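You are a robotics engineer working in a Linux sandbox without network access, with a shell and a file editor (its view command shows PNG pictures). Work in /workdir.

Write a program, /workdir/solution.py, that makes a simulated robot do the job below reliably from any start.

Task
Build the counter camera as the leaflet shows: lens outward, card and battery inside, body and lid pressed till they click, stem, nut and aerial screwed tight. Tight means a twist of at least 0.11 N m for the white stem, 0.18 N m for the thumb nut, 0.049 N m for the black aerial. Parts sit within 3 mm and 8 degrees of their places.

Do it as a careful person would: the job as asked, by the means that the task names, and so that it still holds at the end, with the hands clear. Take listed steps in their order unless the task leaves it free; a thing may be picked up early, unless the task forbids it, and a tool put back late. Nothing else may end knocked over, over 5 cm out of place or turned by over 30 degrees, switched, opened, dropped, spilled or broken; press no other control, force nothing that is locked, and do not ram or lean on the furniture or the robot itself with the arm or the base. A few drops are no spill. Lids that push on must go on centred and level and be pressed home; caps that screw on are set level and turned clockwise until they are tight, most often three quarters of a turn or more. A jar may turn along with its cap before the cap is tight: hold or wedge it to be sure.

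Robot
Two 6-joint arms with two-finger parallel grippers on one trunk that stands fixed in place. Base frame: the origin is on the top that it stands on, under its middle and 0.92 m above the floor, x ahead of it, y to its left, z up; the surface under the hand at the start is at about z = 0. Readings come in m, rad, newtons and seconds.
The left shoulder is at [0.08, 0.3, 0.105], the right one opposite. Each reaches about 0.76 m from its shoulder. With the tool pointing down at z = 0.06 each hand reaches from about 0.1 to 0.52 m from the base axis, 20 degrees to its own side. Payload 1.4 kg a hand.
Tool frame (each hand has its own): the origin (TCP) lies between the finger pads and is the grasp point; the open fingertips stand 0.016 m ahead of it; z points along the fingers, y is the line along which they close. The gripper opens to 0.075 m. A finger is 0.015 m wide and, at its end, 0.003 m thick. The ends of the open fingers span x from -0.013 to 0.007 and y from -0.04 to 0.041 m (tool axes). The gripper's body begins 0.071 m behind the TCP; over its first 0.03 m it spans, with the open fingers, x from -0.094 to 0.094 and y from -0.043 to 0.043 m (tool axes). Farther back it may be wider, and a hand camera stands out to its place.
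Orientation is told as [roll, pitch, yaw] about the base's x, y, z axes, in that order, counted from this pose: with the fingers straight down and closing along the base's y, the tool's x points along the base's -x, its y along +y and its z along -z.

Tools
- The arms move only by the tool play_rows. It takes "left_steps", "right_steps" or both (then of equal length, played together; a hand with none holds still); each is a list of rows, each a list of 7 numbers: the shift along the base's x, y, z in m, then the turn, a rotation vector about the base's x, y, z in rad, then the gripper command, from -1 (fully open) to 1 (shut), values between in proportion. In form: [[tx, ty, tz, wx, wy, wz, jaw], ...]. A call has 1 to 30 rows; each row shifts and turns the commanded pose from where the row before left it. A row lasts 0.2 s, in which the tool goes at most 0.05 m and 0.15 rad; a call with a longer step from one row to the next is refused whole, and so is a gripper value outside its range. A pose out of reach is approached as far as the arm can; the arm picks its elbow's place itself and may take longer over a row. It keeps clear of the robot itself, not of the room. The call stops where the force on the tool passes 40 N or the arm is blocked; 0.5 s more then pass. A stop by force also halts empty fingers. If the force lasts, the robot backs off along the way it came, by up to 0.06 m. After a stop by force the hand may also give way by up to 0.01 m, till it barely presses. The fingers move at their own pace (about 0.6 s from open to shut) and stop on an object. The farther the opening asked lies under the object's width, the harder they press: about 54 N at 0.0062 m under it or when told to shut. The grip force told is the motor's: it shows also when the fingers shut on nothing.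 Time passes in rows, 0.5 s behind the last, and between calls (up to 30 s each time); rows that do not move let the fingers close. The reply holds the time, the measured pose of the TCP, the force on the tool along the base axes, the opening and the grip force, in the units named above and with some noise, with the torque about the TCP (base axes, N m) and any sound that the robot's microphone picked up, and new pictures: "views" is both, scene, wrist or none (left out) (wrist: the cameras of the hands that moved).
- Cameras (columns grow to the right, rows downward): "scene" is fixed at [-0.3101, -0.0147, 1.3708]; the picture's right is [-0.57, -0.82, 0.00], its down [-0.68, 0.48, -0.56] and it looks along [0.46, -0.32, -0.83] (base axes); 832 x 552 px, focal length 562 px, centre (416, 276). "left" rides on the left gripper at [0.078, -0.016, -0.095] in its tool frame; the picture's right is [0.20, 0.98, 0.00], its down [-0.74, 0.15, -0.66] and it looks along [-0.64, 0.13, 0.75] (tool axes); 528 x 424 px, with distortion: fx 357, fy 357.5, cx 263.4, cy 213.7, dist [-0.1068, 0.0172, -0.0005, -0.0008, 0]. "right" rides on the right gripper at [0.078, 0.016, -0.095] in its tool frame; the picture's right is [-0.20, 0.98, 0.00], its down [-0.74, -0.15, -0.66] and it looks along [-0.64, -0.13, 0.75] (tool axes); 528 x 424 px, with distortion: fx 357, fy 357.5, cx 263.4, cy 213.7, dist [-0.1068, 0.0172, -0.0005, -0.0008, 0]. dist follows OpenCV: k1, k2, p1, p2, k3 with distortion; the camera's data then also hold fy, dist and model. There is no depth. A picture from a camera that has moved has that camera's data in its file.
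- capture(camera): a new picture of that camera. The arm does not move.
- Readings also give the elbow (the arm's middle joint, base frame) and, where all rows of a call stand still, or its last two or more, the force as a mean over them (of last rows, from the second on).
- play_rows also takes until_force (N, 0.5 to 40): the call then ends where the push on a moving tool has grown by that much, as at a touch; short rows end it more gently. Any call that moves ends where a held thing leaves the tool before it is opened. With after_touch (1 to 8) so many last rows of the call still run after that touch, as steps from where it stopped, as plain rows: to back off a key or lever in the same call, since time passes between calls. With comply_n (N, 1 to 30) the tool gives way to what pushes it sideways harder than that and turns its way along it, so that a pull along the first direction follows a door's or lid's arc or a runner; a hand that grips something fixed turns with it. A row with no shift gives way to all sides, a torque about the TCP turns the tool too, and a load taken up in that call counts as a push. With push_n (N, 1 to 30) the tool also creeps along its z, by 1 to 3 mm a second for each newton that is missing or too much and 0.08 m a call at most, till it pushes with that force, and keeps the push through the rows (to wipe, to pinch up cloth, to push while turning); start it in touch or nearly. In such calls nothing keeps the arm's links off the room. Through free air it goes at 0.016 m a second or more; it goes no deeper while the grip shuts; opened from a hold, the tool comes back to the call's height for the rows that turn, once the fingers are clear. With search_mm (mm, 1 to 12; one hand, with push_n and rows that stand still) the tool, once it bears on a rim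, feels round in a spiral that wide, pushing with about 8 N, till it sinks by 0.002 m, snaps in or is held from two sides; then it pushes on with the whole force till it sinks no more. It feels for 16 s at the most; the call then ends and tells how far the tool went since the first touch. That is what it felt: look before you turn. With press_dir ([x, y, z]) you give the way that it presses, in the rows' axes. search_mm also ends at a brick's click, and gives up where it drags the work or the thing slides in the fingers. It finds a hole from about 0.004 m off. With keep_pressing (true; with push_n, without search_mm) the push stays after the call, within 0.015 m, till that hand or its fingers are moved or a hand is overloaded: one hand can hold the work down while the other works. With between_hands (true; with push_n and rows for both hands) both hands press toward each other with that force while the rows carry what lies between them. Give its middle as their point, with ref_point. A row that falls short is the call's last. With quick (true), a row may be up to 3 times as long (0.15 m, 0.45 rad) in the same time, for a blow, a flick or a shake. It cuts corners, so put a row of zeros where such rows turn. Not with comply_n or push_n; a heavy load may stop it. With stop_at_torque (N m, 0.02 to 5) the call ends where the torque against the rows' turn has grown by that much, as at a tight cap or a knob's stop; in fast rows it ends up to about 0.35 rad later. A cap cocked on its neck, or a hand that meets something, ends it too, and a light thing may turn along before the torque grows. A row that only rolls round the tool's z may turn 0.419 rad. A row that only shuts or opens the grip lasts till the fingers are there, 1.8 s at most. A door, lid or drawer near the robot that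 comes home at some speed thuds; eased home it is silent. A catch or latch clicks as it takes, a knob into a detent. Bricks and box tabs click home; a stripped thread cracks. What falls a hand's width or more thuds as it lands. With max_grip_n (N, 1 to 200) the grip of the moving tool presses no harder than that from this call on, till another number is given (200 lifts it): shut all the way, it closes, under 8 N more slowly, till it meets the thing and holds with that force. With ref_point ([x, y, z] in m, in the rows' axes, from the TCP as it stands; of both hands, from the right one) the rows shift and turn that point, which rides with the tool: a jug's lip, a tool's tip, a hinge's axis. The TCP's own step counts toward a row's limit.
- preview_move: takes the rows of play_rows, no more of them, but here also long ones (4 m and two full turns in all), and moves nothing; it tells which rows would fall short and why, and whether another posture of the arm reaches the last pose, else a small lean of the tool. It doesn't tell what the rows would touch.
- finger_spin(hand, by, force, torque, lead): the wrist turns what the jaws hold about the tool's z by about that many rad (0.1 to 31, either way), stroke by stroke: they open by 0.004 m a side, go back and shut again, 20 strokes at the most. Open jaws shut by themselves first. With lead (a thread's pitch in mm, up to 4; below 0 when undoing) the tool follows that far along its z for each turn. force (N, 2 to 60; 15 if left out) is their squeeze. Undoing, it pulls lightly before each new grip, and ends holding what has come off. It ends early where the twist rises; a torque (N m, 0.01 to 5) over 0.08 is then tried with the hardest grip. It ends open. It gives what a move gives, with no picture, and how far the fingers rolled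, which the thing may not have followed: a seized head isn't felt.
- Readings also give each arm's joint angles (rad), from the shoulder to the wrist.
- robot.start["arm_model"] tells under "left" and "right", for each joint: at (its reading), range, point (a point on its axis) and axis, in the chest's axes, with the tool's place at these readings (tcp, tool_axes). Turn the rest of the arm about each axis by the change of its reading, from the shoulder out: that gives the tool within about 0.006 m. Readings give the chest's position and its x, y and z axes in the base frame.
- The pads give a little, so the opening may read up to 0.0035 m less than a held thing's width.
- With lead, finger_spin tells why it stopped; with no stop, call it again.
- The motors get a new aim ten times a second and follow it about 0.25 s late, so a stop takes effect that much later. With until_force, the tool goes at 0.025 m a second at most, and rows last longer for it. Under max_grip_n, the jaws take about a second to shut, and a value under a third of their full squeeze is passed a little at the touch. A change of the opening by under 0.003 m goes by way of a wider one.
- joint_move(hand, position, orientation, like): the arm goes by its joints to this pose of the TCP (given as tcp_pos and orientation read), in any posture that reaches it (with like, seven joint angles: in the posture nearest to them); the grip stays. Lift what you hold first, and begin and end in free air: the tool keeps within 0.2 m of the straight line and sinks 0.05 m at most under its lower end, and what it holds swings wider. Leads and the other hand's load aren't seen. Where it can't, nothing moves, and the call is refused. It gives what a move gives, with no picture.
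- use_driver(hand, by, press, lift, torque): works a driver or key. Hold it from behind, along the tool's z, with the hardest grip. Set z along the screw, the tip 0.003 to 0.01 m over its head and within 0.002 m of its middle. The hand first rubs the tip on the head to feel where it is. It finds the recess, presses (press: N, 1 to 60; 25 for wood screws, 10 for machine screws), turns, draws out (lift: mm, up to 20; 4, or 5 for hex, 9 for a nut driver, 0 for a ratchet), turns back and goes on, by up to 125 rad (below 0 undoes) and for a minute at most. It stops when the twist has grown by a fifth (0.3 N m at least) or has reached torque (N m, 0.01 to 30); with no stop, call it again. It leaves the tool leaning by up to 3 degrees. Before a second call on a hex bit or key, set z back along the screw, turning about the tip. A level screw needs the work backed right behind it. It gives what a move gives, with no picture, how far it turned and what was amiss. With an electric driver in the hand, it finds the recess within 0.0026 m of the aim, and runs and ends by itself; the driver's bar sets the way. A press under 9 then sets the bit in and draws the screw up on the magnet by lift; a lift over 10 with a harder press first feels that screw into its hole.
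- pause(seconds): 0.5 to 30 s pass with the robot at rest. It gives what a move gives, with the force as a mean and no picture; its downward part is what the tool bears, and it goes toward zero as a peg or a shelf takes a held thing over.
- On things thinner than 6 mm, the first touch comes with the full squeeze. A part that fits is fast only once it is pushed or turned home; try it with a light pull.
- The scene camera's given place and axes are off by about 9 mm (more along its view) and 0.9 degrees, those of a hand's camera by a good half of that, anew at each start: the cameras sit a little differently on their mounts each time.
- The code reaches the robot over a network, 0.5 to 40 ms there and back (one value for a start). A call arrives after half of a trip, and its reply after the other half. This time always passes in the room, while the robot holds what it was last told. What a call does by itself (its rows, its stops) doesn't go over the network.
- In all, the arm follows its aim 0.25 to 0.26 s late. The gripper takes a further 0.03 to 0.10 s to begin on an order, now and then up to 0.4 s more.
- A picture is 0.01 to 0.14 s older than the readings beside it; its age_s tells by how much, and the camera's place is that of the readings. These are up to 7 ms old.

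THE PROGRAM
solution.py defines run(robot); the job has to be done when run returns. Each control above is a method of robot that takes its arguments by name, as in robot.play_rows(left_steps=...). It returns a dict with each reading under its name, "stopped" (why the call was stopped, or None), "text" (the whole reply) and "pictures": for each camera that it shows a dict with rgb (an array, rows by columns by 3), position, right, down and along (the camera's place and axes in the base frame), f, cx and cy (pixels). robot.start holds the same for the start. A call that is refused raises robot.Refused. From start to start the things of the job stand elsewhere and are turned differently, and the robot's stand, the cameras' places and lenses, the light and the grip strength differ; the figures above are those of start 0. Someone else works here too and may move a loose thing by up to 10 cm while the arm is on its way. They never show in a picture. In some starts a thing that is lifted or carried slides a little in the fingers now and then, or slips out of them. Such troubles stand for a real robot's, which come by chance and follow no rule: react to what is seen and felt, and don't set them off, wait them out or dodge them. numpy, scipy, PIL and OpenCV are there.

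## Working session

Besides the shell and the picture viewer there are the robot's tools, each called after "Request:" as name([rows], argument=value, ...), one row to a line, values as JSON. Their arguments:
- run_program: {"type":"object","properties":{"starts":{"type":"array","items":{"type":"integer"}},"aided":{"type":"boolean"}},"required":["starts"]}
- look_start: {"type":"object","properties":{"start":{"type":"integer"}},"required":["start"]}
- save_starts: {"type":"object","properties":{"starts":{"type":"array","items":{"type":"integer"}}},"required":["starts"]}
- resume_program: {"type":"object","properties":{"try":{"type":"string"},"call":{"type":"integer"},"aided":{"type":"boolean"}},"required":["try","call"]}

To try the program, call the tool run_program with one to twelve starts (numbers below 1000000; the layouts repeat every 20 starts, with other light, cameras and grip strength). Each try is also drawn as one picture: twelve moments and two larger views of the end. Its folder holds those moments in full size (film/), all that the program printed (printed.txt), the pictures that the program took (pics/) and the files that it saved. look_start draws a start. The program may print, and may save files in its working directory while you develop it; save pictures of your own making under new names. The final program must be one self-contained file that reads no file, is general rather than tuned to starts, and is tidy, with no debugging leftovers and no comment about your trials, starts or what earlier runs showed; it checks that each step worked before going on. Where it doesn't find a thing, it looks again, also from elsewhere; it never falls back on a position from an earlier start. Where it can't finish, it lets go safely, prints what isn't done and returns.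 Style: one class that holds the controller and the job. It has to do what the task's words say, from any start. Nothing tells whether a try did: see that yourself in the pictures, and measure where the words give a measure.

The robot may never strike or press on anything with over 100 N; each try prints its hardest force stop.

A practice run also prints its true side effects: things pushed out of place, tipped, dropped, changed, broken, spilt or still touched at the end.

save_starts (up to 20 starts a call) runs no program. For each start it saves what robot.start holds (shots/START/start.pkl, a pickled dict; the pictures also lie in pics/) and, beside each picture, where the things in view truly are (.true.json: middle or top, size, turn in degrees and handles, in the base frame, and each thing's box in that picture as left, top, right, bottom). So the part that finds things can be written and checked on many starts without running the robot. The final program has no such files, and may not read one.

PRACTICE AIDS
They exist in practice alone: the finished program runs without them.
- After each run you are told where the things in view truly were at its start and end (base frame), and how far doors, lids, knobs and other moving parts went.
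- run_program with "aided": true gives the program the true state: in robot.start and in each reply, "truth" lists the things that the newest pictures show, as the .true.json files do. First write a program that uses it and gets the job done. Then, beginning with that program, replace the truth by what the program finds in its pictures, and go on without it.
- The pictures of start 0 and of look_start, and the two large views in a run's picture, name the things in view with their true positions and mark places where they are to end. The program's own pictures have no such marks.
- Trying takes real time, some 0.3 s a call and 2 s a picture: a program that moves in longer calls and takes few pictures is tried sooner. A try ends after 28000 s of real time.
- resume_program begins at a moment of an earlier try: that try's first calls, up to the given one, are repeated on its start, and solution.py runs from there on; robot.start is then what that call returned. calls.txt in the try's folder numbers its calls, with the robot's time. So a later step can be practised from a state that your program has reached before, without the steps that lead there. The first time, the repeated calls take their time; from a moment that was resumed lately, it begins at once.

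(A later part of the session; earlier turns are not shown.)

```bash
cd /workdir; cat src/b_belief.py src/b_find.py
```

```text
# ---------------------------------------------------------------- the controller and the job

# Standard deviations of a pose: x, y, z in mm, then the turns about them in mrad.
ON_COUNTER = (15, 15, .3, 2, 2, 150)
IN_HAND = (.8, .3, .8, 15, 40, 40)
SHAPE_ERROR = (.2, .2, .2, 4, 4, 4)
# Joint errors in mrad: fixed offsets, give under gravity (per N m), and what changes with posture.
JOINT_OFFSET = (10, 12, 12, 35, 35, 35)
JOINT_GIVE = ((.8, 1, 4, 8), (1, 1.5, 3, 6))
JOINT_WOBBLE = np.array([2.4, 1.5, 1.8, 2.5, 2.5, 2.5])

COUNTER = np.stack(np.meshgrid(np.arange(.07, .6, .02), np.arange(-.32, .5, .02), [0]), -1).reshape(-1, 3)
# What share of a thing has to show for it to be recognised, where that is less than usual.
LEAST_SHOWN = {'leaflet': .15, 'board': .55, 'card': .35}
# In how many turns a thing looks much the same at first sight.
LOOK_ALIKES = {'board': 2, 'block': 2, 'body': 8, 'lid': 4, 'arm': 2, 'battery': 4, 'card': 4}

HOVER, GAPE = 15 * MM, 5 * MM
PAD = np.array([1, 0, 11]) * MM
PITCHES = np.array([0, 10, 20, 30, 40]) * DEG
ALL_ROUND = [(yaw, None) for yaw in range(0, 360, 15)]
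# For each part: where the pads take it (mm), the yaws of the tool with the width between the pads,
# its width if it is round, and the squeeze in N.
GRIPS = {
    'foot': Record(at=(0, 0, 21), ways=ALL_ROUND, width=27, squeeze=50),
    'stem': Record(at=(0, 0, 60), ways=ALL_ROUND, width=22, squeeze=30),
    'arm': Record(at=(0, 44.3, 10), ways=[(side + yaw, None) for side in (90, 270) for yaw in (-30, -15, 0, 15, 30)],
                  width=26, squeeze=40),
    'nut': Record(at=(0, 0, 10), ways=ALL_ROUND, width=29, squeeze=30),
    'body': Record(at=(0, 2.7, 42), ways=[(90, 56), (270, 56)], squeeze=45),
    'card': Record(at=(0, 0, 28), ways=[(0, 2), (180, 2), (90, 24), (270, 24)], squeeze=20),
    'battery': Record(at=(0, 0, 52), ways=[(0, 18), (180, 18), (90, 34), (270, 34)], squeeze=30),
    'lid': Record(at=(0, 0, 13), ways=[(0, 50), (180, 50), (90, 56), (270, 56)], squeeze=40),
    'aerial': Record(at=(0, 0, 36), ways=ALL_ROUND, width=13.4, squeeze=20),
}
# For each part, in the leaflet's order: what it goes on and where it sits there (mm), how much
# higher it is as it enters, and by how many degrees it can turn and still be the same.
SEATS = {
    'stem': Record(on='foot', at=(0, 0, 22.2), hover=27, entry=12, drop=4, period=15),
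    'arm': Record(on='stem', at=(0, -44.3, 75), hover=40, entry=26, drop=0, period=360),
    'nut': Record(on='stem', at=(0, 0, 89), hover=27, entry=12, drop=4, period=15),
    'body': Record(on='arm', at=(0, -32.35, 5.8), hover=24, entry=8, drop=0, period=360),
    'card': Record(on='body', at=(0, 5.7, 44), hover=38, entry=23, drop=4, period=180),
    'battery': Record(on='body', at=(0, -16.2, 19), hover=63, entry=48, drop=5, period=180),
    'lid': Record(on='body', at=(0, -8.25, 61), hover=28, entry=6, drop=0, period=180),
    'aerial': Record(on='body', at=(0, 29.5, 61), hover=27, entry=11.5, drop=4, period=15),
}
# For each screwed part: the twist that counts as tight, and the squeeze at which the pads slip at about twice that.
THREADS = {
    'stem': Record(tight=.11, squeeze=18),
    'nut': Record(tight=.18, squeeze=22),
    'aerial': Record(tight=.049, squeeze=12),
}


def noise(deviation, about=np.eye(4)):
    """The covariance of independent errors; those of a pose may be told in another frame that rides with it."""
    result = np.diag(np.square(np.multiply(deviation, MM)))
    return adjoint(about) @ result @ adjoint(about).T if len(result) == 6 else result


@functools.lru_cache(maxsize=None)
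def grips(name):
    """All ways to hold a part: tool poses in its frame, with their widths, yaws, pitches and drawbacks."""
    table = GRIPS[name]
    yaws, widths, pitches = np.array([(yaw * DEG, (width or table.width) * MM, pitch)
                                      for pitch in PITCHES for yaw, width in table.ways]).T
    tools = (pose(np.multiply(table.at, MM), np.outer(yaws, Z)) @ pose(turn=np.outer(-pitches, Y))
             @ FINGERS_DOWN @ pose(-PAD))
    costs = .4 * pitches + .5 * (widths > 5 * widths.min())
    return Record(tools=tools, widths=widths, yaws=yaws, pitches=pitches, costs=costs)


class CameraBuilder:
    """Looks at the parts, plans for both arms and puts the camera together."""

    def __init__(self, robot):
        self.robot, self.reply = robot, robot.start
        self.value, self.slot, self.parent, self.cov = {}, {}, {}, np.zeros((0, 0))
        self.arms = {hand: self.new_arm(hand) for hand in SIDE}
        self.known, self.trust, self.mounted = [], dict.fromkeys(SHAPES, 0), ['foot']
        self.zones = [(zone, np.eye(4)) for zone in KEEP_OUT]
        self.sounds = []
        self.random = np.random.default_rng(0)
        self.lens = picture(robot.start['pictures']['left'])
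        for name in SHAPES:
            self.add_block(name, np.eye(4), ON_COUNTER)

    # ------------------------------------------------------------ arms

    def new_arm(self, hand):
        start = self.robot.start
        model, chest = start['arm_model'][hand], np.array(start['chest position'])
        points, axes = np.array(model['point'])[JOINTS] + chest, unit(np.array(model['axis'])[JOINTS])
        screws = np.zeros((6, 4, 4))
        for screw, point, axis in zip(screws, points, axes):
            screw[:3] = np.c_[skew(axis), np.cross(point, axis)]
        tool = from_axes(model['tool_axes'], model['tcp'] + chest)
        wrist = place(tool, np.array([[-44, 0, -166]]) * MM)[0]
        ridge = unit(np.cross(points[3] - points[2], axes[2]))
        ridge *= np.sign(ridge[2]) * 45 * MM
        balls = [(1, p, 45) for p in np.linspace(points[1], points[2], 6)[2:]]
        balls += [(2, p, 42) for p in np.linspace(points[2] + ridge, points[3], 7)]
        balls += [(3, points[4] + 15 * MM * unit(points[4] - wrist), 40), (3, (points[3] + points[4]) / 2, 40)]
        balls += [(5, p, r / MM) for p, r in zip(place(tool, GRIPPER[:, :3] * (1, SIDE[hand], 1)), GRIPPER[:, 3])]
        masses = [(points[1] + points[2]) / 2, (points[2] + points[3]) / 2, (points[3] + points[4]) / 2,
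                  points[5], tool[:3, 3] - .1 * tool[:3, 2]]
        view = start['pictures'][hand]
        camera = from_axes([view['right'], view['down'], view['along']], view['position'])
        self.add_block((hand, 'base'), pose(points[0]), (6, 6, 6, 12, 15, 8))
        self.add_block((hand, 'joints'), np.r_[np.zeros(6), JOINT_GIVE[0], np.zeros(6)] * MM,
                       np.r_[JOINT_OFFSET, JOINT_GIVE[1], JOINT_WOBBLE])
        self.add_block((hand, 'camera'), inv(self.read_pose(hand)) @ camera, (4.5, 4.5, 4.5, 10, 10, 10))
        self.parent[hand, 'camera'] = hand
        home = np.array(model['at'])[JOINTS]
        return Record(home=home, limits=np.array(model['range'])[JOINTS].T, points=points, axes=axes,
                      screws=screws, tool=tool, masses=np.array(masses), q=home, way=np.zeros(6),
                      links=[link for link, _, _ in balls], centres=np.array([p for _, p, _ in balls]),
                      radii=np.array([r for _, _, r in balls]) * MM, aim=self.read_pose(hand),
                      trim=np.zeros(6), tied=False, counter_tints=[], jaw=OPEN, width=start[hand + '_width'], holds=None,
                      claim=np.zeros((0, 6)))

    def read_pose(self, hand):
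        turn = Rotation.from_euler('xyz', self.reply[hand + '_orientation']).as_rotvec()
        return pose(self.reply[hand + '_tcp_pos'], turn) @ FINGERS_DOWN

    def chain(self, hand, q):
        """The links' motions from the home posture, and the joints' screw axes, for an ideal arm."""
        arm = self.arms[hand]
        angle = (q - arm.home)[..., None, None]
        links = np.eye(4) + np.sin(angle) * arm.screws + (1 - np.cos(angle)) * (arm.screws @ arm.screws)
        for k in range(1, 6):
            links[..., k, :, :] = links[..., k - 1, :, :] @ links[..., k, :, :]
        axes = (links[..., :3, :3] @ arm.axes[..., None])[..., 0]
        points = place(links, arm.points[:, None])[..., 0, :]
        return Record(links=links, axes=axes, points=points, tool=links[..., 5, :, :] @ arm.tool)

    def ideal_joints(self, hand, targets, q, rounds=20):
        """Joint angles near q that bring an ideal arm to the targets, and whether they do."""
        low, high = self.arms[hand].limits
        q = np.broadcast_to(q, targets.shape[:-2] + (6,))
        for _ in range(rounds):
            now = self.chain(hand, q)
            turn = rotvec(targets[..., :3, :3] @ np.swapaxes(now.tool[..., :3, :3], -1, -2))
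            error = np.concatenate([targets[..., :3, 3] - now.tool[..., :3, 3], .2 * turn], -1)
            if np.abs(error).max() < 1e-6:
                break
            rates = np.concatenate([np.cross(now.axes, now.tool[..., None, :3, 3] - now.points), .2 * now.axes], -1)
            step = solve(rates @ np.swapaxes(rates, -1, -2) + 2e-5 * np.eye(6), rates @ error[..., None])[..., 0]
            q = (q + step / np.maximum(np.abs(step).max(-1, keepdims=True) / .5, 1)).clip(low - .15, high + .15)
        return q, np.abs(error).max(-1) < 2e-4

    def joint_error(self, hand, q):
        """How far the joints truly are from their readings, and how that hangs on the belief."""
        arm, now = self.arms[hand], self.chain(hand, q)
        centres = place(now.links[..., 1:, :, :], arm.masses[:, None])[..., 0, :]
        basis = np.zeros(np.shape(q) + (16,))
        basis[..., :6] = basis[..., 10:] = np.eye(6)
        weights = 9.81 * np.array([1.5, 1., .47, .4, .7])
        for k in range(1, 5):
            lever = centres[..., k - 1:, :] - now.points[..., k:k + 1, :]
            basis[..., k, 5 + k] = -np.cross(now.axes[..., k:k + 1, :], lever)[..., 2] @ weights[k - 1:]
        return basis @ self.value[hand, 'joints'] - (2.2 * MM * arm.way[0], 0, 0, 0, 0, 0), basis

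    def base_error(self, hand):
        return self.value[hand, 'base'] @ pose(-self.arms[hand].points[0])

    def posture(self, hand, q):
        """Where the tool and the balls that cover the arm truly are at the readings q."""
        arm, base = self.arms[hand], self.base_error(hand)
        now = self.chain(hand, q + self.joint_error(hand, q)[0])
        balls = place(base @ now.links[..., arm.links, :, :], arm.centres[:, None])[..., 0, :]
        return base @ now.tool, balls

    def joints_for(self, hand, targets, near=None):
        """The readings at which the tool truly is at the targets, and their room to the limits."""
        arm = self.arms[hand]
        if near is None:
            near = np.tile(arm.home, targets.shape[:-2] + (1,))
            out = targets[..., :3, 3] - .166 * targets[..., :3, 2] - .044 * targets[..., :3, 0] - arm.points[0]
            near[..., 0] = arm.axes[0, 2] * np.arctan2(out[..., 1], out[..., 0])
        q, reached = self.ideal_joints(hand, inv(self.base_error(hand)) @ targets, near)
        q = q - self.joint_error(hand, q - self.joint_error(hand, q)[0])[0]
        return q, np.where(reached, np.minimum(q - arm.limits[0], arm.limits[1] - q).min(-1), -1)

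    def take_readings(self, reply):
        self.reply = reply
        for hand, arm in self.arms.items():
            told = np.array(reply[hand + '_joint angles'])[JOINTS]
            q = self.ideal_joints(hand, self.read_pose(hand), told)[0]
            moved = q - arm.q
            arm.way = (arm.way + moved / 4e-3).clip(-1, 1)
            arm.q, arm.width = q, reply[hand + '_width']
            kept = np.exp(-np.minimum(norm(moved) / .6 + (norm(moved) > MM) * np.array([.4, .05, .05, .1, .1, .1]), 5))
            wobble = np.arange(self.slot[hand, 'joints'].stop - 6, self.slot[hand, 'joints'].stop)
            self.value[hand, 'joints'][10:] *= kept
            self.cov[wobble] *= kept[:, None]
            self.cov[:, wobble] *= kept
            self.cov[wobble, wobble] += (1 - kept ** 2) * (JOINT_WOBBLE * MM) ** 2

    # ------------------------------------------------------------ belief

    def add_block(self, name, value, deviation):
        size = len(self.cov)
        self.value[name], self.parent[name] = value, None
        self.slot[name] = slice(size, size + len(deviation))
        self.cov = np.pad(self.cov, (0, len(deviation)))
        self.loosen(name, deviation)

    def loosen(self, name, deviation, about=np.eye(4)):
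        self.cov[self.slot[name], self.slot[name]] += noise(deviation, about)

    def believe(self, name, parent, relative, deviation, about=np.eye(4)):
        """Forgets what was known of a thing and takes it to be at a pose in its parent's frame."""
        self.parent[name], self.value[name] = parent, relative
        self.cov[self.slot[name]] = self.cov[:, self.slot[name]] = 0
        self.loosen(name, deviation, about)
        if name not in self.known:
            self.known.append(name)

    def locate(self, name):
        """A frame's pose, and how its twist in base axes hangs on the errors of the belief."""
        rates = np.zeros((6, len(self.cov)))
        if name is None:
            return np.eye(4), rates
        if name in SIDE:
            q, base = self.arms[name].q, self.base_error(name)
            error, basis = self.joint_error(name, q)
            now = self.chain(name, q + error)
            screws = np.c_[np.cross(now.points, now.axes), now.axes].T
            rates[:, self.slot[name, 'base']] = adjoint(self.value[name, 'base'])
            rates[:, self.slot[name, 'joints']] = adjoint(base) @ screws @ basis
            return base @ now.tool, rates
        frame, rates = self.locate(self.parent[name])
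        frame = frame @ self.value[name]
        rates[:, self.slot[name]] += adjoint(frame)
        return frame, rates

    def root(self, name):
        """The thing that stands on the counter and carries this one."""
        return self.root(self.parent[name]) if self.parent.get(name) in SHAPES else name

    def where(self, name):
        return self.locate(name)[0]

    def relation(self, name, viewer):
        """A frame's pose in another, and how its twist in its own axes hangs on the errors."""
        (frame, rates), (origin, origin_rates) = self.locate(name), self.locate(viewer)
        return inv(origin) @ frame, adjoint(inv(frame)) @ (rates - origin_rates)

    def doubt(self, name, viewer=None):
        rates = self.relation(name, viewer)[1]
        return rates @ self.cov @ rates.T

    def hand_over(self, name, parent):
        """Lets a thing ride with another frame from now on, without changing what is known of it."""
        relative, rates = self.relation(name, parent)
        change = np.eye(len(self.cov))
        change[self.slot[name]] = rates
        self.cov = change @ self.cov @ change.T
        self.parent[name], self.value[name] = parent, relative

    def correct(self, name, viewer, frame, information, pull=np.zeros(6)):
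        """Takes in a measurement of a frame's pose in another, given in information form."""
        before, step = dict(self.value), np.zeros(len(self.cov))
        for _ in range(2):
            expected, rates = self.relation(name, viewer)
            gain = self.cov @ rates.T @ inv(np.eye(6) + information @ rates @ self.cov @ rates.T)
            step = gain @ (pull + information @ (rates @ step - gap(frame, expected)))
            for key, value in before.items():
                part = step[self.slot[key]]
                self.value[key] = value + part if value.ndim == 1 else value @ pose(part[:3], part[3:])
        self.cov = self.cov - gain @ information @ rates @ self.cov
        self.cov = (self.cov + self.cov.T) / 2

    # ------------------------------------------------------------ seeing

    def form(self, name):
        return fingers(round(self.arms[name].width, 4)) if name in SIDE else SHAPES[name]

    def screens(self, hand):
        """All that may hide something from a hand's camera, in that camera's frame."""
        back = inv(self.where((hand, 'camera')))
        planes = {name: moved_planes(self.form(name).planes, back @ self.where(name), grow * MM)
                  for name, grow in [(hand, .7), (OTHER[hand], 1.5)] + [(name, -.4) for name in self.known]}
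        other = self.arms[OTHER[hand]]
        return planes, np.c_[place(back, self.posture(OTHER[hand], other.q)[1]), other.radii]

    @staticmethod
    def screen_for(name, screens):
        return Record(planes=np.vstack([p for key, p in screens[0].items() if key != name]), balls=screens[1])

    def slack(self, name):
        """How far a thing may have shifted unseen, as a covariance: in the fingers, on its seat or on the counter."""
        if self.parent[name] in SIDE:
            return noise((3.5, .6, 5, 30, 140, 140), inv(self.value[name]) @ pose(PAD))
        if name in self.mounted[1:]:
            return noise((.3, .3, 2, 60, 40, 150), BOSS) if name == 'arm' else noise((.3, .3, 4, 15, 15, 10))
        return noise((6, 6, 2, 80, 80, 120) if name == 'arm' else (6, 6, .3, 2, 2, 120))

    def fit(self, name, hand, pic, screens, slack=0., frame=None):
        """Fits a thing to a picture, starting from the belief or from a supposed pose, and judges the fit."""
        form = self.form(name)
        expected, rates = self.relation(name if frame is None else None, (hand, 'camera'))
        if frame is not None:
            expected, rates = expected @ frame, adjoint(inv(frame)) @ rates
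        spread = rates @ self.cov @ rates.T + slack
        fit = align(pic, form, expected, spread, self.screen_for(name, screens))
        if fit is not None:
            depth = np.r_[(inv(expected)[:3, 3] - form.middle) * .3 * MM / form.girth, 0, 0, 0]
            fit.error = noise(SHAPE_ERROR, pose(form.middle)) + np.outer(depth, depth)
            shift = gap(expected, fit.frame)
            fit.surprise = shift @ solve(spread + fit.error, shift)
            fit.good = fit.quality > .52 + 3 / fit.count and fit.surprise < 25 + 200 * max(fit.quality - .65, 0)
            fit.wide = spread[:3, :3].trace() > (3 * MM) ** 2
        return fit

    def absorb(self, name, hand, fit):
        """Corrects the belief by a fit, trusting it no further than the shapes are exact."""
        damping = inv(np.eye(6) + fit.information @ fit.error)
        self.correct(name, (hand, 'camera'), fit.frame, damping @ fit.information, damping @ fit.pull)

    def study(self, hand, pic):
        """Fits the fingers and every known thing to a picture; returns the fits by name."""
        arm, fits, screens = self.arms[hand], {}, self.screens(hand)
        distance = {name: norm(self.relation(name, (hand, 'camera'))[0][:3, 3]) for name in self.known}
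        names = sorted((name for name in self.known if distance[name] < .5),
                       key=lambda name: (self.trust[name] < 2, -np.sqrt(len(SHAPES[name].edges)) / distance[name]))
        for name in [hand] * (arm.width > 20 * MM and not arm.holds) + names:
            fit = self.fit(name, hand, pic, screens)
            if fit is None:
                continue
            if name in GRIPS and fit.count > 20 and (fit.quality < .7 or fit.surprise > 20):
                second = self.fit(name, hand, pic, screens, self.slack(name))
                needed = max(.6 + 4 / fit.count, fit.quality + (.1 if fit.surprise < 20 else -.03))
                if second is not None and second.good and second.quality > needed and second.count > .7 * fit.count:
                    self.cov[self.slot[name], self.slot[name]] += self.slack(name)
                    fit = second
            fits[name] = fit
            if fit.good:
                self.absorb(name, hand, fit)
                screens = self.screens(hand) if fit.wide else screens
        self.balance(hand, pic, screens)
        self.review(hand, pic, fits, screens)
        return fits

    # ------------------------------------------------------------ finding

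    def is_lost(self, name):
        return self.trust.get(self.root(name), 1) <= 0

    def balance(self, hand, pic, screens):
        """Tells a picture's tints against those of the bare counter."""
        bare = self.unhidden(pic, place(inv(self.where((hand, 'camera'))), COUNTER), screens)
        samples = self.arms[hand].counter_tints
        if len(bare) > 25:
            samples.append(np.median(sample(pic.tints, project(pic, bare)), axis=0))
        pic.tints -= np.median(samples[-1 if len(bare) > 80 else -5:] or pic.tints.reshape(-1, 3), axis=0)

    def unhidden(self, pic, points, screens, name=None):
        points, screen = points[in_view(pic, points)], self.screen_for(name, screens)
        return points[~behind_solids(points, screen.planes).any(1) & ~behind_balls(points, screen.balls)]

    def colour_check(self, name, pic, frame, screens):
        """What share of a thing would show at a pose in camera axes, and how much of that has its colour."""
        points = self.unhidden(pic, place(frame, SHAPES[name].inner), screens, name)
        match = likeness(name, sample(pic.tints, project(pic, points))).mean() if len(points) else 0
        return len(points) / len(SHAPES[name].inner), match

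    def review(self, hand, pic, fits, screens):
        """Raises the trust in the places of things that a picture bears out, and lowers it for those it belies."""
        for name in self.known:
            group = [fits[rider] for rider in self.riders(name) if rider in fits]
            if self.parent[name] is None and any(fit.good for fit in group):
                self.trust[name] = min(max(self.trust[name], 0) + 1, 4)
            elif self.parent[name] is None and name in fits:
                shown, match = self.colour_check(name, pic, self.relation(name, (hand, 'camera'))[0], screens)
                if shown > .4 and (self.trust[name] < 2 or fits[name].quality < .45):
                    self.trust[name] -= 4 if match < .12 else 1

    def explained(self, hand, pic):
        """The pixels that show the fingers or a thing whose place is known."""
        back = inv(self.where((hand, 'camera')))
        mask = silhouette(pic, self.form(hand), back @ self.where(hand))
        mask[int(.87 * len(mask)):] = True
        for name in self.known:
            if not self.is_lost(name):
                covered = silhouette(pic, SHAPES[name], back @ self.where(name))
                mask[covered] |= likeness(name, pic.tints[covered]) > .3
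        return mask

    def may_stand(self, name, frames):
        """Which poses of a thing lie on a free part of the counter."""
        middles = place(frames, SHAPES[name].middle[None])[..., 0, :]
        free = (np.abs(middles[..., 1]) < .55) & (middles[..., 0] > .03) & (middles[..., 0] < .7)
        if name == 'leaflet':
            return free & (frames[..., 0, 1] > .9)
        for other in self.known:
            if other != 'board' and (name, other) != ('card', 'block') and not self.is_lost(other):
                free &= distances(SHAPES[other], self.where(other), middles) > 0
        return free

    def evidence(self, name, pic, explained):
        """For each pixel, how much it speaks for a thing: a patch of its colour, not much larger than it is."""
        match = likeness(name, pic.tints) * ~explained
        size = int(SHAPES[name].radius * pic.focal[0] / (150 * MM))
        match = cv2.morphologyEx(match, cv2.MORPH_CLOSE, np.ones((min(size // 5 + 1, 31),) * 2))
        around = cv2.blur(match, (2 * size, 2 * size), borderType=cv2.BORDER_CONSTANT) * (size < 200)
        return np.where(explained, np.maximum(match - .3, 0), match - .3 - .8 * around)

    def guesses(self, name, hand, pic, explained):
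        """A few poses on the counter at which a thing would cover a patch of its own colour."""
        form, camera, draw = SHAPES[name], self.where((hand, 'camera')), self.random
        evidence = self.evidence(name, pic, explained)
        pixels = np.argwhere(evidence > .1)[:, ::-1]
        if len(pixels) < 30:
            return []

        def score(frames):
            points = place(inv(camera) @ frames, form.inner).reshape(-1, len(form.inner), 3)
            values = sample(evidence, project(pic, points))[..., 0] * in_view(pic, points)
            return np.where(self.may_stand(name, frames), values.mean(1).reshape(frames.shape[:-2]), -1)

        count = 4000
        frames = yawed(draw.uniform(0, 2 * np.pi, count)) @ draw.choice(self.rests(name), count)
        anchors = place(frames, draw.choice(form.inner, (count, 1)))[:, 0]
        sight = rays(pic, draw.choice(pixels, count)) @ camera[:3, :3].T
        lengths = (anchors[:, 2] - camera[2, 3]) / np.minimum(sight[:, 2], -1e-6)
        frames[:, :3, 3] += camera[:3, 3] + sight * lengths[:, None] - anchors
        frames = frames[(lengths > .08) & (lengths < .45) & self.may_stand(name, frames)][:1500]
        if not len(frames):
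            return []
        frames, seeds = frames[np.argsort(-score(frames))], []
        while len(frames) and len(seeds) < 8:
            seeds.append(frames[0])
            middles = place(frames, form.middle[None])[:, 0]
            frames = frames[norm(middles - middles[0], axis=1) > .6 * form.girth]
        seeds = np.array(seeds)
        for scale in form.girth * np.array([.2, .15, .1, .06, .04, .02]):
            dx, dy, dz = draw.normal(size=(3, len(seeds), 40, 1)) * scale * (np.arange(40) > 0)[:, None]
            middles = place(seeds, form.middle[None])
            trials = pose(middles + dx * X + dy * Y, 1.5 * dz / form.radius * Z) @ pose(-middles) @ seeds[:, None]
            seeds = trials[np.arange(len(seeds)), score(trials).argmax(1)]
        scores, kept = score(seeds), []
        for k in np.argsort(-scores):
            if scores[k] > .04 and all(norm(gap(seeds[k], other)[:3]) > .4 * form.girth for other in kept):
                kept.append(seeds[k])
        return kept[:3]

    def rests(self, name):
        return [np.eye(4)]

    def suppose(self, name, hand, pic, screens, guess):
        """Fits a thing to a picture in each of the turns in which it looks like a guess; returns the credible fits."""
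        form, back = SHAPES[name], inv(self.where((hand, 'camera')))
        middle, fits = place(guess, form.middle[None])[0], []
        around = middle * (1, 1, 0) + yawed(spaced(0, 2 * np.pi, 24))[:, :3, 0] * (.7 * form.girth + 6 * MM)
        blue = likeness('board', sample(pic.tints, project(pic, place(back, around)))).mean()
        deviation = np.r_[(2 + 40 * form.radius,) * 2, .3, 2, 2, 150]
        if name in SEATS and name != 'body' and blue > .1:
            eye = inv(back)[:3, 3]
            guess = pose((eye - middle) * (8 * MM - min(guess[2, 3], 8 * MM)) / (eye - middle)[2]) @ guess
            middle, deviation[2:5] = place(guess, form.middle[None])[0], (4, *[150 if middle[2] < 15 * MM else 20] * 2)
        for turn in np.linspace(0, 2 * np.pi, LOOK_ALIKES.get(name, 1), endpoint=False):
            frame = pose(middle, turn * Z) @ pose(-middle) @ guess
            about = inv(frame) @ pose(middle)
            fit = self.fit(name, hand, pic, screens, noise(deviation, about), frame)
            if fit is not None:
                fit.shown, match = self.colour_check(name, pic, fit.frame, screens)
                fit.merit = fit.quality - 5 / fit.count - .005 * fit.surprise
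                fit.supposed, fit.deviation, fit.about = frame, np.r_[40, 40, deviation[2:5], 300], about
                fits += [fit] * bool(match > .25 and fit.good)
        return fits

    def adopt(self, name, hand, fit):
        self.believe(name, None, fit.supposed, fit.deviation, fit.about)
        self.absorb(name, hand, fit)
        self.trust[name] = 1

    def search(self, hand, pic, fits):
        """Searches a picture for the things whose places are not known, or whose turn it does not bear out."""
        explained = None
        for name in COLOURS:
            wrong = name in LOOK_ALIKES and name in fits and fits[name].quality < .8 and self.parent[name] is None
            if self.parent[name] is not None or not (self.is_lost(name) or wrong):
                continue
            planes, balls = self.screens(hand)
            screens = {key: value for key, value in planes.items() if not self.is_lost(key)}, balls
            if self.is_lost(name):
                explained = self.explained(hand, pic) if explained is None else explained
                guesses, needed = self.guesses(name, hand, pic, explained), .6
            else:
                guesses, needed = [self.where(name)], max(fits[name].quality + .03, .6)
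            found = [fit for guess in guesses for fit in self.suppose(name, hand, pic, screens, guess)]
            best = max(found, key=lambda fit: fit.merit, default=None)
            if best is not None and best.merit > needed and best.shown > LEAST_SHOWN.get(name, .75):
                self.adopt(name, hand, best)
                explained = None
```

```bash
cd /workdir; cat src/c_motion.py src/d_plan.py
```

```text
    def look(self, *hands):
        """Takes a picture with each hand's camera and corrects the belief; returns the fits."""
        return {hand: self.study(hand, self.snap(hand)) for hand in hands}

    def snap(self, hand):
        return picture(self.call('capture', camera=hand)['pictures'][hand])

    # ------------------------------------------------------------ room

    def riders(self, name):
        """A thing and all that is mounted on it."""
        return [name] + [rider for other in self.known if self.parent[other] == name for rider in self.riders(other)]

    def load(self, hand):
        """Points on all that a hand carries, in its tool frame."""
        return np.vstack([np.zeros((0, 3))] + [place(self.relation(name, hand)[0], SHAPES[name].skin)
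                                               for name in self.riders(hand)[1:]])

    def surroundings(self, hand=None, without=()):
        """Shapes and poses of all that stands on the counter, less what the hand carries."""
        skipped = (self.riders(hand) if hand else []) + list(without)
        return [(SHAPES[name], self.where(name)) for name in self.known if name not in skipped] + self.zones

    def room(self, hand, q, width=None, load=None, things=None):
        """The least clearance at each posture, for the fingers with their load and for the arm."""
        arm = self.arms[hand]
        tool, balls = self.posture(hand, np.reshape(q, (-1, 6)))
        skin = np.vstack([fingers(round(width or arm.width, 3)).skin, self.load(hand) if load is None else load])
        points = np.concatenate([balls, place(tool, skin)], 1)
        free = points[..., 2].copy()
        for form, frame in self.surroundings(hand) if things is None else things:
            free = np.minimum(free, distances(form, frame, points))
        count = len(arm.radii)
        gripper = slice(count - len(GRIPPER), count)
        upper_arm = norm(balls[:, gripper, None] - balls[:, None, :4], axis=-1) - arm.radii[:4] + 10 * MM
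        free[:, gripper] = np.minimum(free[:, gripper], upper_arm.min(-1))
        return free[:, count:].min(1), (free[:, :count] - arm.radii).min(1)

    def cover(self, hand, q):
        """Balls that cover an arm with its fingers and load at each posture."""
        arm = self.arms[hand]
        tool, balls = self.posture(hand, np.reshape(q, (-1, 6)))
        skin = np.vstack([fingers(round(arm.width, 3)).skin[::9], self.load(hand)[::12]])
        return np.concatenate([balls, place(tool, skin)], 1), np.r_[arm.radii, np.full(len(skin), 8 * MM)]

    def apart(self, hand, q):
        """The clearance at each posture from the other arm and from the postures that it has claimed."""
        mate = self.arms[OTHER[hand]]
        points, radii = self.cover(hand, q)
        free = np.full(len(points), np.inf)
        others, sizes = self.cover(OTHER[hand], np.vstack([mate.q, mate.claim]))
        for centres in others:
            gaps = cdist(points.reshape(-1, 3), centres) - sizes
            free = np.minimum(free, (gaps.min(1).reshape(len(points), -1) - radii).min(1))
        return free - 8 * MM

    def claim(self, hand, postures):
        """Keeps the other arm out of the postures in which a hand is about to work."""
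        arm, mate = self.arms[hand], OTHER[hand]
        self.arms[mate].claim, arm.claim = np.zeros((2, 0, 6))
        if self.apart(hand, postures).min() < 10 * MM:
            self.park(mate)
        arm.claim = np.reshape(postures, (-1, 6))

    def between(self, start, end, step=.05):
        count = int(np.abs(end - start).max() / step) + 1
        return start + np.outer(np.arange(1, count + 1) / count, end - start)

    def route(self, hand, goal, width):
        """Postures to pass on a free way to the goal, high over the counter; None if there is none."""
        arm, things = self.arms[hand], self.surroundings(hand)
        ends = np.array([arm.q, goal])

        def free(q):
            return np.min([*self.room(hand, q, width, things=things), self.apart(hand, q)], axis=0)

        places, slack = self.posture(hand, ends)[0][:, :3, 3], free(ends) - 1.5 * MM

        def passable(q):
            tool = self.posture(hand, q)[0]
            away = norm(tool[:, None, :3, 3] - places, axis=2)
            needed = np.minimum((slack + .15 * away).min(1), 16 * MM)
            aside = norm(tool[:, None, :2, 3] - places[:, :2], axis=2)
            high = np.minimum((places[:, 2] + .8 * aside - 10 * MM).min(1), .12)
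            return (free(q) > needed) & (tool[:, 2, 3] > high)

        def clear(start, end):
            return passable(self.between(start, end)).all()

        if clear(*ends):
            return [goal]
        raised = self.posture(hand, ends)[0][:, None] + lifted(np.linspace(.02, .12, 4)) - np.eye(4)
        above = self.joints_for(hand, raised, ends[:, None])[0].reshape(-1, 6)
        mixes = ends[0] + self.random.random((300, 1)) * (ends[1] - ends[0])
        scatter = self.random.normal(size=(300, 6)) * (.3, .35, .35, .4, .4, .5) * np.linspace(.3, 1.5, 300)[:, None]
        stops = np.vstack([above, mixes + scatter - (0, .15, .1, .1, 0, 0), REST])
        stops = stops.clip(arm.limits[0] + .08, arm.limits[1] - .08)
        stops = stops[passable(stops)]
        nodes = np.vstack([ends, stops])
        lengths = norm((nodes[:, None] - nodes) * (1.5, 1.5, 1.2, .8, .6, .4), axis=2) + .1
        checked = set()
        for _ in range(250):
            before = shortest_path(lengths, indices=0, return_predecessors=True)[1]
            way = [1]
            while way[-1] > 0:
                way.append(before[way[-1]])
            if way[-1] < 0:
                break
            blocked = next((leg for leg in zip(way, way[1:])
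                            if leg not in checked and not (clear(*nodes[list(leg)]) and not checked.add(leg))), None)
            if blocked is None:
                return list(nodes[way[-2::-1]])
            lengths[blocked] = lengths[blocked[::-1]] = np.inf
        return None

    # ------------------------------------------------------------ moving

    def call(self, tool, **arguments):
        reply = getattr(self.robot, tool)(**arguments)
        if 'left_tcp_pos' in reply:
            self.take_readings(reply)
            self.sounds += re.findall(r'heard: (.*)', reply['text'])
        return reply

    def rows(self, hand, postures):
        """Rows that take the commanded pose through the postures, and the pose where they end."""
        arm = self.arms[hand]
        poses = np.concatenate([[arm.aim], self.chain(hand, np.array(postures) + arm.trim).tool])
        turns = rotvec(poses[1:] @ inv(poses[:-1]))
        shifts = np.diff(poses[:, :3, 3], axis=0)
        parts = np.ceil(np.maximum(norm(shifts, axis=1) / .049, norm(turns, axis=1) / .148)).clip(1).astype(int)
        rows = np.c_[shifts / parts[:, None], turns / parts[:, None], np.full(len(parts), 1 - 2 * arm.jaw / OPEN)]
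        return np.repeat(rows, parts, axis=0), poses[-1]

    def play(self, hand, postures, **options):
        """Moves through the postures; tells whether the arm got to the end."""
        arm = self.arms[hand]
        rows, arm.aim = self.rows(hand, postures)
        for first in range(0, len(rows), 30):
            reply = self.call('play_rows', **{hand + '_steps': rows[first:first + 30].tolist()}, **options)
            if reply['stopped'] or 'out of reach' in reply['text'] or 'push_n' in options:
                arm.aim, arm.trim = self.read_pose(hand), np.zeros(6)
                if arm.holds and 'left the tool' in reply['text']:
                    self.lose(hand)
                return False
        return True

    def commanded(self, hand):
        arm = self.arms[hand]
        return self.ideal_joints(hand, arm.aim, arm.q)[0] - arm.trim

    def travel(self, hand, goal, jaw=None):
        """Takes the arm to a posture by a free way, asking the other arm to make room if need be."""
        arm = self.arms[hand]
        width = arm.width if arm.holds else max(arm.width, jaw or 0)
        way = self.route(hand, goal, width)
        if way is None and self.park(OTHER[hand]):
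            way = self.route(hand, goal, width)
        if way is None:
            return False
        arm.trim = np.zeros(6)
        postures, start = [], self.commanded(hand)
        for end in way:
            fine = np.vstack([start, self.between(start, end, .02)])
            tools = self.chain(hand, fine).tool
            steps = np.abs(gap(tools[:-1], tools[1:]))
            pace = np.maximum(norm(steps[:, :3], axis=1) / .04, norm(steps[:, 3:], axis=1) / .135).max() * len(steps)
            count = int(pace) + 2
            postures += list(start + np.outer(np.r_[(np.arange(1, count) - .4) / (count - .8), 1], end - start))
            start = end
        if jaw is not None and not arm.holds:
            arm.jaw = jaw
        return self.play(hand, postures + [goal])

    def park(self, hand):
        """Takes an arm out of the way; tells whether it had to move for that."""
        arm = self.arms[hand]
        arm.claim = np.zeros((0, 6))
        if norm(arm.q - REST) < .1 or self.route(hand, REST, arm.width) is None:
            return False
        return self.travel(hand, REST)

    def line(self, hand, target, step=10 * MM, **options):
        """Moves the tool straight to a true pose."""
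        start = self.commanded(hand)
        begin = self.posture(hand, start)[0]
        way = gap(begin, target)
        count = int(max(norm(way[:3]) / step, norm(way[3:]) / .1)) + 1
        shares = np.arange(1, count + 1)[:, None] / count
        postures, margins = self.joints_for(hand, begin @ pose(shares * way[:3], shares * way[3:]), start)
        if margins.min() < -.5:
            return False
        low, high = self.arms[hand].limits
        return self.play(hand, postures.clip(low + .02, high - .02), **options)

    def settle(self, hand, target, point=PAD, tolerance=.8 * MM, tries=5):
        """Nudges the command till the readings put a point of the tool where the target has it."""
        arm = self.arms[hand]
        goal = self.joints_for(hand, target, arm.q)[0]
        for _ in range(tries):
            miss = place(self.where(hand), point[None]) - place(target, point[None])
            if norm(miss * (1, 1, .5)) < tolerance and norm(gap(self.where(hand), target)[3:]) < .02:
                return True
            arm.trim = (self.commanded(hand) + arm.trim - goal + .9 * (goal - arm.q)).clip(-.02, .02)
            self.play(hand, [goal])
        return False

    def push(self, hand, force, **options):
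        """Bears straight down with that force."""
        self.play(hand, [self.commanded(hand)], push_n=force, press_dir=[0, 0, -1], **options)

    def set_jaw(self, hand, width, **options):
        self.arms[hand].jaw = min(width, OPEN)
        return self.play(hand, [self.commanded(hand)], **options)

    def wake(self):
        """Raises both hands from where they start, and ties the commanded poses to known ones."""
        for hand, arm in self.arms.items():
            self.line(hand, lifted(28 * MM) @ self.where(hand))
            self.play(hand, list(self.between(self.commanded(hand), REST, .06)))
            turn = Rotation.from_matrix((arm.aim @ FINGERS_DOWN)[:3, :3]).as_euler('xyz')
            self.call('joint_move', hand=hand, position=arm.aim[:3, 3].tolist(), orientation=turn.tolist(),
                      like=self.reply[hand + '_joint angles'])

    # ------------------------------------------------------------ viewpoints

    def viewpoints(self, hand, point, distance, elevation, rows=(70, 150), count=900):
        """Postures with room around them from which a hand's camera sees a point."""
        draw = self.random.uniform
        up, about = draw(*elevation, count) * DEG, draw(-np.pi, np.pi, count)
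        sight = np.c_[np.cos(up) * np.cos(about), np.cos(up) * np.sin(about), -np.sin(up)]
        ray = rays(self.lens, np.c_[draw(230, 300, count), draw(*rows, count)])
        axis = np.cross(ray, sight)
        aimed = pose(turn=unit(axis) * np.arctan2(norm(axis, axis=1), (ray * sight).sum(1))[:, None])
        cameras = pose(point - sight * draw(*distance, (count, 1)), sight * draw(-np.pi, np.pi, (count, 1))) @ aimed
        tools = cameras @ inv(self.value[hand, 'camera'])
        q, margins = self.joints_for(hand, tools)
        kept = np.flatnonzero((margins > .08) & (np.abs(q[:, 4] - np.pi / 2) < 1.2) & (tools[:, 2, 3] > .1))
        if len(kept):
            kept = kept[np.min([*self.room(hand, q[kept], OPEN), self.apart(hand, q[kept])], axis=0) > 22 * MM]
        return q[kept], cameras[kept]

    def view(self, hand, name, viewer, point):
        """Goes to where the camera learns most about a thing's pose against another, at a point."""
        arm = self.arms[hand]
        postures, cameras = self.viewpoints(hand, point, (.13, .33), (8, 65), (40, 190), 4000)
        screens, back = self.screens(hand), self.where((hand, 'camera'))
        about = adjoint(inv(self.where(name)) @ pose(point))
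        sight = cameras[:, :3, 3] - point
        crossing = norm(np.cross(unit(sight), unit(self.where((OTHER[hand], 'camera'))[:3, 3] - point)), axis=1)
        order = np.argsort(norm(sight, axis=1) / .1 - 2 * crossing + .3 * norm(postures - arm.q, axis=1))[:30]
        worth = []
        for q, camera in zip(postures[order], cameras[order]):
            change = inv(camera) @ back
            planes = {key: p if key == hand else moved_planes(p, change, 0) for key, p in screens[0].items()}
            moved = planes, np.c_[place(change, screens[1][:, :3]), screens[1][:, 3]]
            blur = np.zeros((6, 6))
            for thing in (name, viewer):
                seen = outline(self.lens, SHAPES[thing], inv(camera) @ self.where(thing), self.screen_for(thing, moved))
                rows = seen.rows[seen.rim] @ adjoint(inv(self.where(thing)) @ self.where(name)) @ about
                blur += inv(rows.T @ rows + np.diag(1 / np.square([4e-3] * 3 + [.05] * 3)))
            own = unit(self.where((OTHER[hand], 'camera'))[:3, 3] - point) @ self.where(name)[:3, :3]
            worth.append(-np.log(own @ blur[:3, :3] @ own + .1 * blur[:3, :3].trace()) - .15 * norm(q - arm.q))
        return any(self.travel(hand, postures[order[k]], OPEN) for k in np.argsort(worth)[::-1][:3])

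    # ------------------------------------------------------------ planning

    def ease(self, hand, tools, widths, things, load=np.zeros((0, 3))):
        """How well each column of tool poses suits a hand with its jaws so wide; below 0: not at all."""
        q, margins = self.joints_for(hand, tools)
        ease = np.minimum(margins.min(0) - .05, .25) / .25
        ease[(np.abs(q[..., 4] - np.pi / 2) > 1.25).any(0)] = -1
        widths = np.broadcast_to(widths, ease.shape)
        for width in np.unique(widths):
            chosen = np.flatnonzero((ease > 0) & (widths == width))
            if len(chosen):
                tips, arm = self.room(hand, q[:, chosen], min(width, OPEN), load, things)
                free = np.minimum((tips + 2 * MM) / (4 * MM), arm / (12 * MM)).reshape(len(tools), -1).min(0)
                ease[chosen] = np.minimum(ease[chosen], free - .4)
        return ease

    def pick_ease(self, hand, name, frame, things):
        """How well each grip suits a part that lies at a pose."""
        ways = grips(name)
        tools = lifted(np.array([0, HOVER, 2.5 * HOVER]))[:, None] @ frame @ ways.tools
        return self.ease(hand, tools, ways.widths + 2 * GAPE, things)

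    def seat_ease(self, hand, name, frame, things):
        """How well each grip suits for taking a part down to its seat, in the best of its turns."""
        ways, seat = grips(name), SEATS[name]
        rises = np.array([seat.drop, seat.hover]) * MM
        ease = self.ease(hand, frame @ lifted(rises)[:, None] @ ways.tools, ways.widths + GAPE, things)
        alike = np.abs(wrapped(ways.yaws[:, None] - ways.yaws, seat.period * DEG)) < 1e-3
        return np.where(alike & (ways.pitches[:, None] == ways.pitches), ease, -1).max(1)

    def stroke_plan(self, name):
        """The hand and the tool poses, in clockwise order, for the longest stroke around a part on its seat."""
        ways, things, plans = grips(name), self.surroundings(without=[name]), []
        over = SHAPES[name].corners[:, 2].max() - GRIPS[name].at[2] * MM + 1.3 * HOVER
        tools = pose(self.seat(name)[:3, 3]) @ lifted(np.array([0, 5 * MM, over]))[:, None] @ ways.tools
        for hand in SIDE:
            ease, access = (self.ease(hand, poses, ways.widths + 2 * GAPE, things) for poses in (tools[:2], tools[2:]))
            for pitch in PITCHES:
                ring = np.tile(np.flatnonzero(ways.pitches == pitch)[::-1], 2)
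                for first, length in itertools.product(range(len(ALL_ROUND)), range(3, 11)):
                    run = ring[first:first + length]
                    if ease[run].min() > .2 and access[run].max() > 0:
                        worth = np.log(length) + .3 * ease[run].min() + .1 * ease[run].mean() - pitch
                        plans.append(Record(hand=hand, tools=ways.tools[run], over=over, door=access[run].argmax(),
                                            worth=worth))
        return max(plans, key=lambda plan: plan.worth, default=None)

    def bearing_worth(self, bearing, lying):
        """How well the rest of the job goes with the arm pointing that way."""
        frames = {'foot': pose(self.where('foot')[:3, 3], bearing * Z)}
        stand, worth = self.surroundings(without=SEATS), 0
        for name, seat in SEATS.items():
            frames[name] = frames[seat.on] @ pose(np.multiply(seat.at, MM))
            if name not in ('stem', 'nut'):
                later = list(SEATS)[list(SEATS).index(name) + 1:]
                things = stand + [(SHAPES[other], self.where(other)) for other in later]
                seated = {hand: self.seat_ease(hand, name, frames[name], things) - grips(name).costs for hand in SIDE}
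                direct = max(np.minimum(seated[hand], lying[name][hand]).max() for hand in SIDE)
                relayed = max(ease.max() for ease in seated.values()) - (2 if name == 'card' else .7)
                ease = max(direct, relayed)
                aside = norm(self.where(name)[:2, 3] - frames['arm'][:2, 3] + .03 * frames['arm'][:2, 1])
                worth += ease - 2 * (ease < -.5) - (name != 'arm') * max(0, 1 - aside / .1) * 3
            stand = stand + [(SHAPES[name], frames[name])]
        return worth

    def choose_bearing(self):
        """Turns the frame of the round stem, and with it all later seats, the way that suits best."""
        lying = {name: {hand: self.pick_ease(hand, name, self.where(name), self.surroundings(without=[name]))
                        - grips(name).costs for hand in SIDE} for name in SEATS if name not in ('stem', 'nut')}
        bearings = np.arange(18) * 20 * DEG
        worth = np.array([self.bearing_worth(bearing, lying) for bearing in bearings])
        best = bearings[(worth + .5 * np.roll(worth, 1) + .2 * np.roll(worth, -1)).argmax()]
        self.turn_frame('stem', best - heading(self.where('stem')))

    def turn_frame(self, name, angle):
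        """Takes the frame of a symmetric thing to be turned about its axis."""
        self.value[name], back = self.value[name] @ yawed(angle), adjoint(yawed(-angle))
        self.cov[self.slot[name]] = back @ self.cov[self.slot[name]]
        self.cov[:, self.slot[name]] = self.cov[:, self.slot[name]] @ back.T

    def transfer_plan(self, name):
        """The hand and grip to take a part with, and a place to set it down on the way if it needs one."""
        things, costs = self.surroundings(without=[name]), grips(name).costs
        lying = np.array([self.pick_ease(hand, name, self.where(name), things) for hand in SIDE])
        seated = np.array([self.seat_ease(hand, name, self.seat(name), things) for hand in SIDE])

        def best(first, second):
            ease = np.minimum(first, second)
            worth = np.where(ease > 0, ease - costs, -9)
            side, choice = np.unravel_index(worth.argmax(), worth.shape)
            return Record(hand=list(SIDE)[side], choice=choice, worth=worth.max(), relay=None)

        plans = [best(lying, seated)]
        if plans[0].worth < .1 and name != 'card':
            for spot in self.free_spots(name, things):
                relay = np.array([self.pick_ease(hand, name, spot, things) for hand in SIDE])
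                plan = best(lying, relay)
                plan.relay, plan.worth = spot, min(plan.worth, best(relay, seated).worth) - .7
                plans.append(plan)
        plan = max(plans, key=lambda plan: plan.worth)
        return plan if plan.worth > -5 else None

    def free_spots(self, name, things, count=40):
        """Poses on the bare counter, in reach of the arms, where a part has room around it."""
        spots = np.c_[self.random.uniform((.17, -.25), (.45, .35), (600, 2)), np.zeros(600)]
        columns = spots[:, None] + np.outer([5, 40, 100, 150], MM * Z)
        free = np.min([distances(form, frame, columns).min(1) for form, frame in things], axis=0)
        spots = spots[np.argsort(-np.minimum(free - SHAPES[name].radius, 40 * MM), kind='stable')[:count]]
        return pose(spots, np.outer(self.random.uniform(0, 2 * np.pi, count), Z))

    def seat(self, name):
        """The pose of a part that sits in its place."""
        return self.where(SEATS[name].on) @ pose(np.multiply(SEATS[name].at, MM))
```

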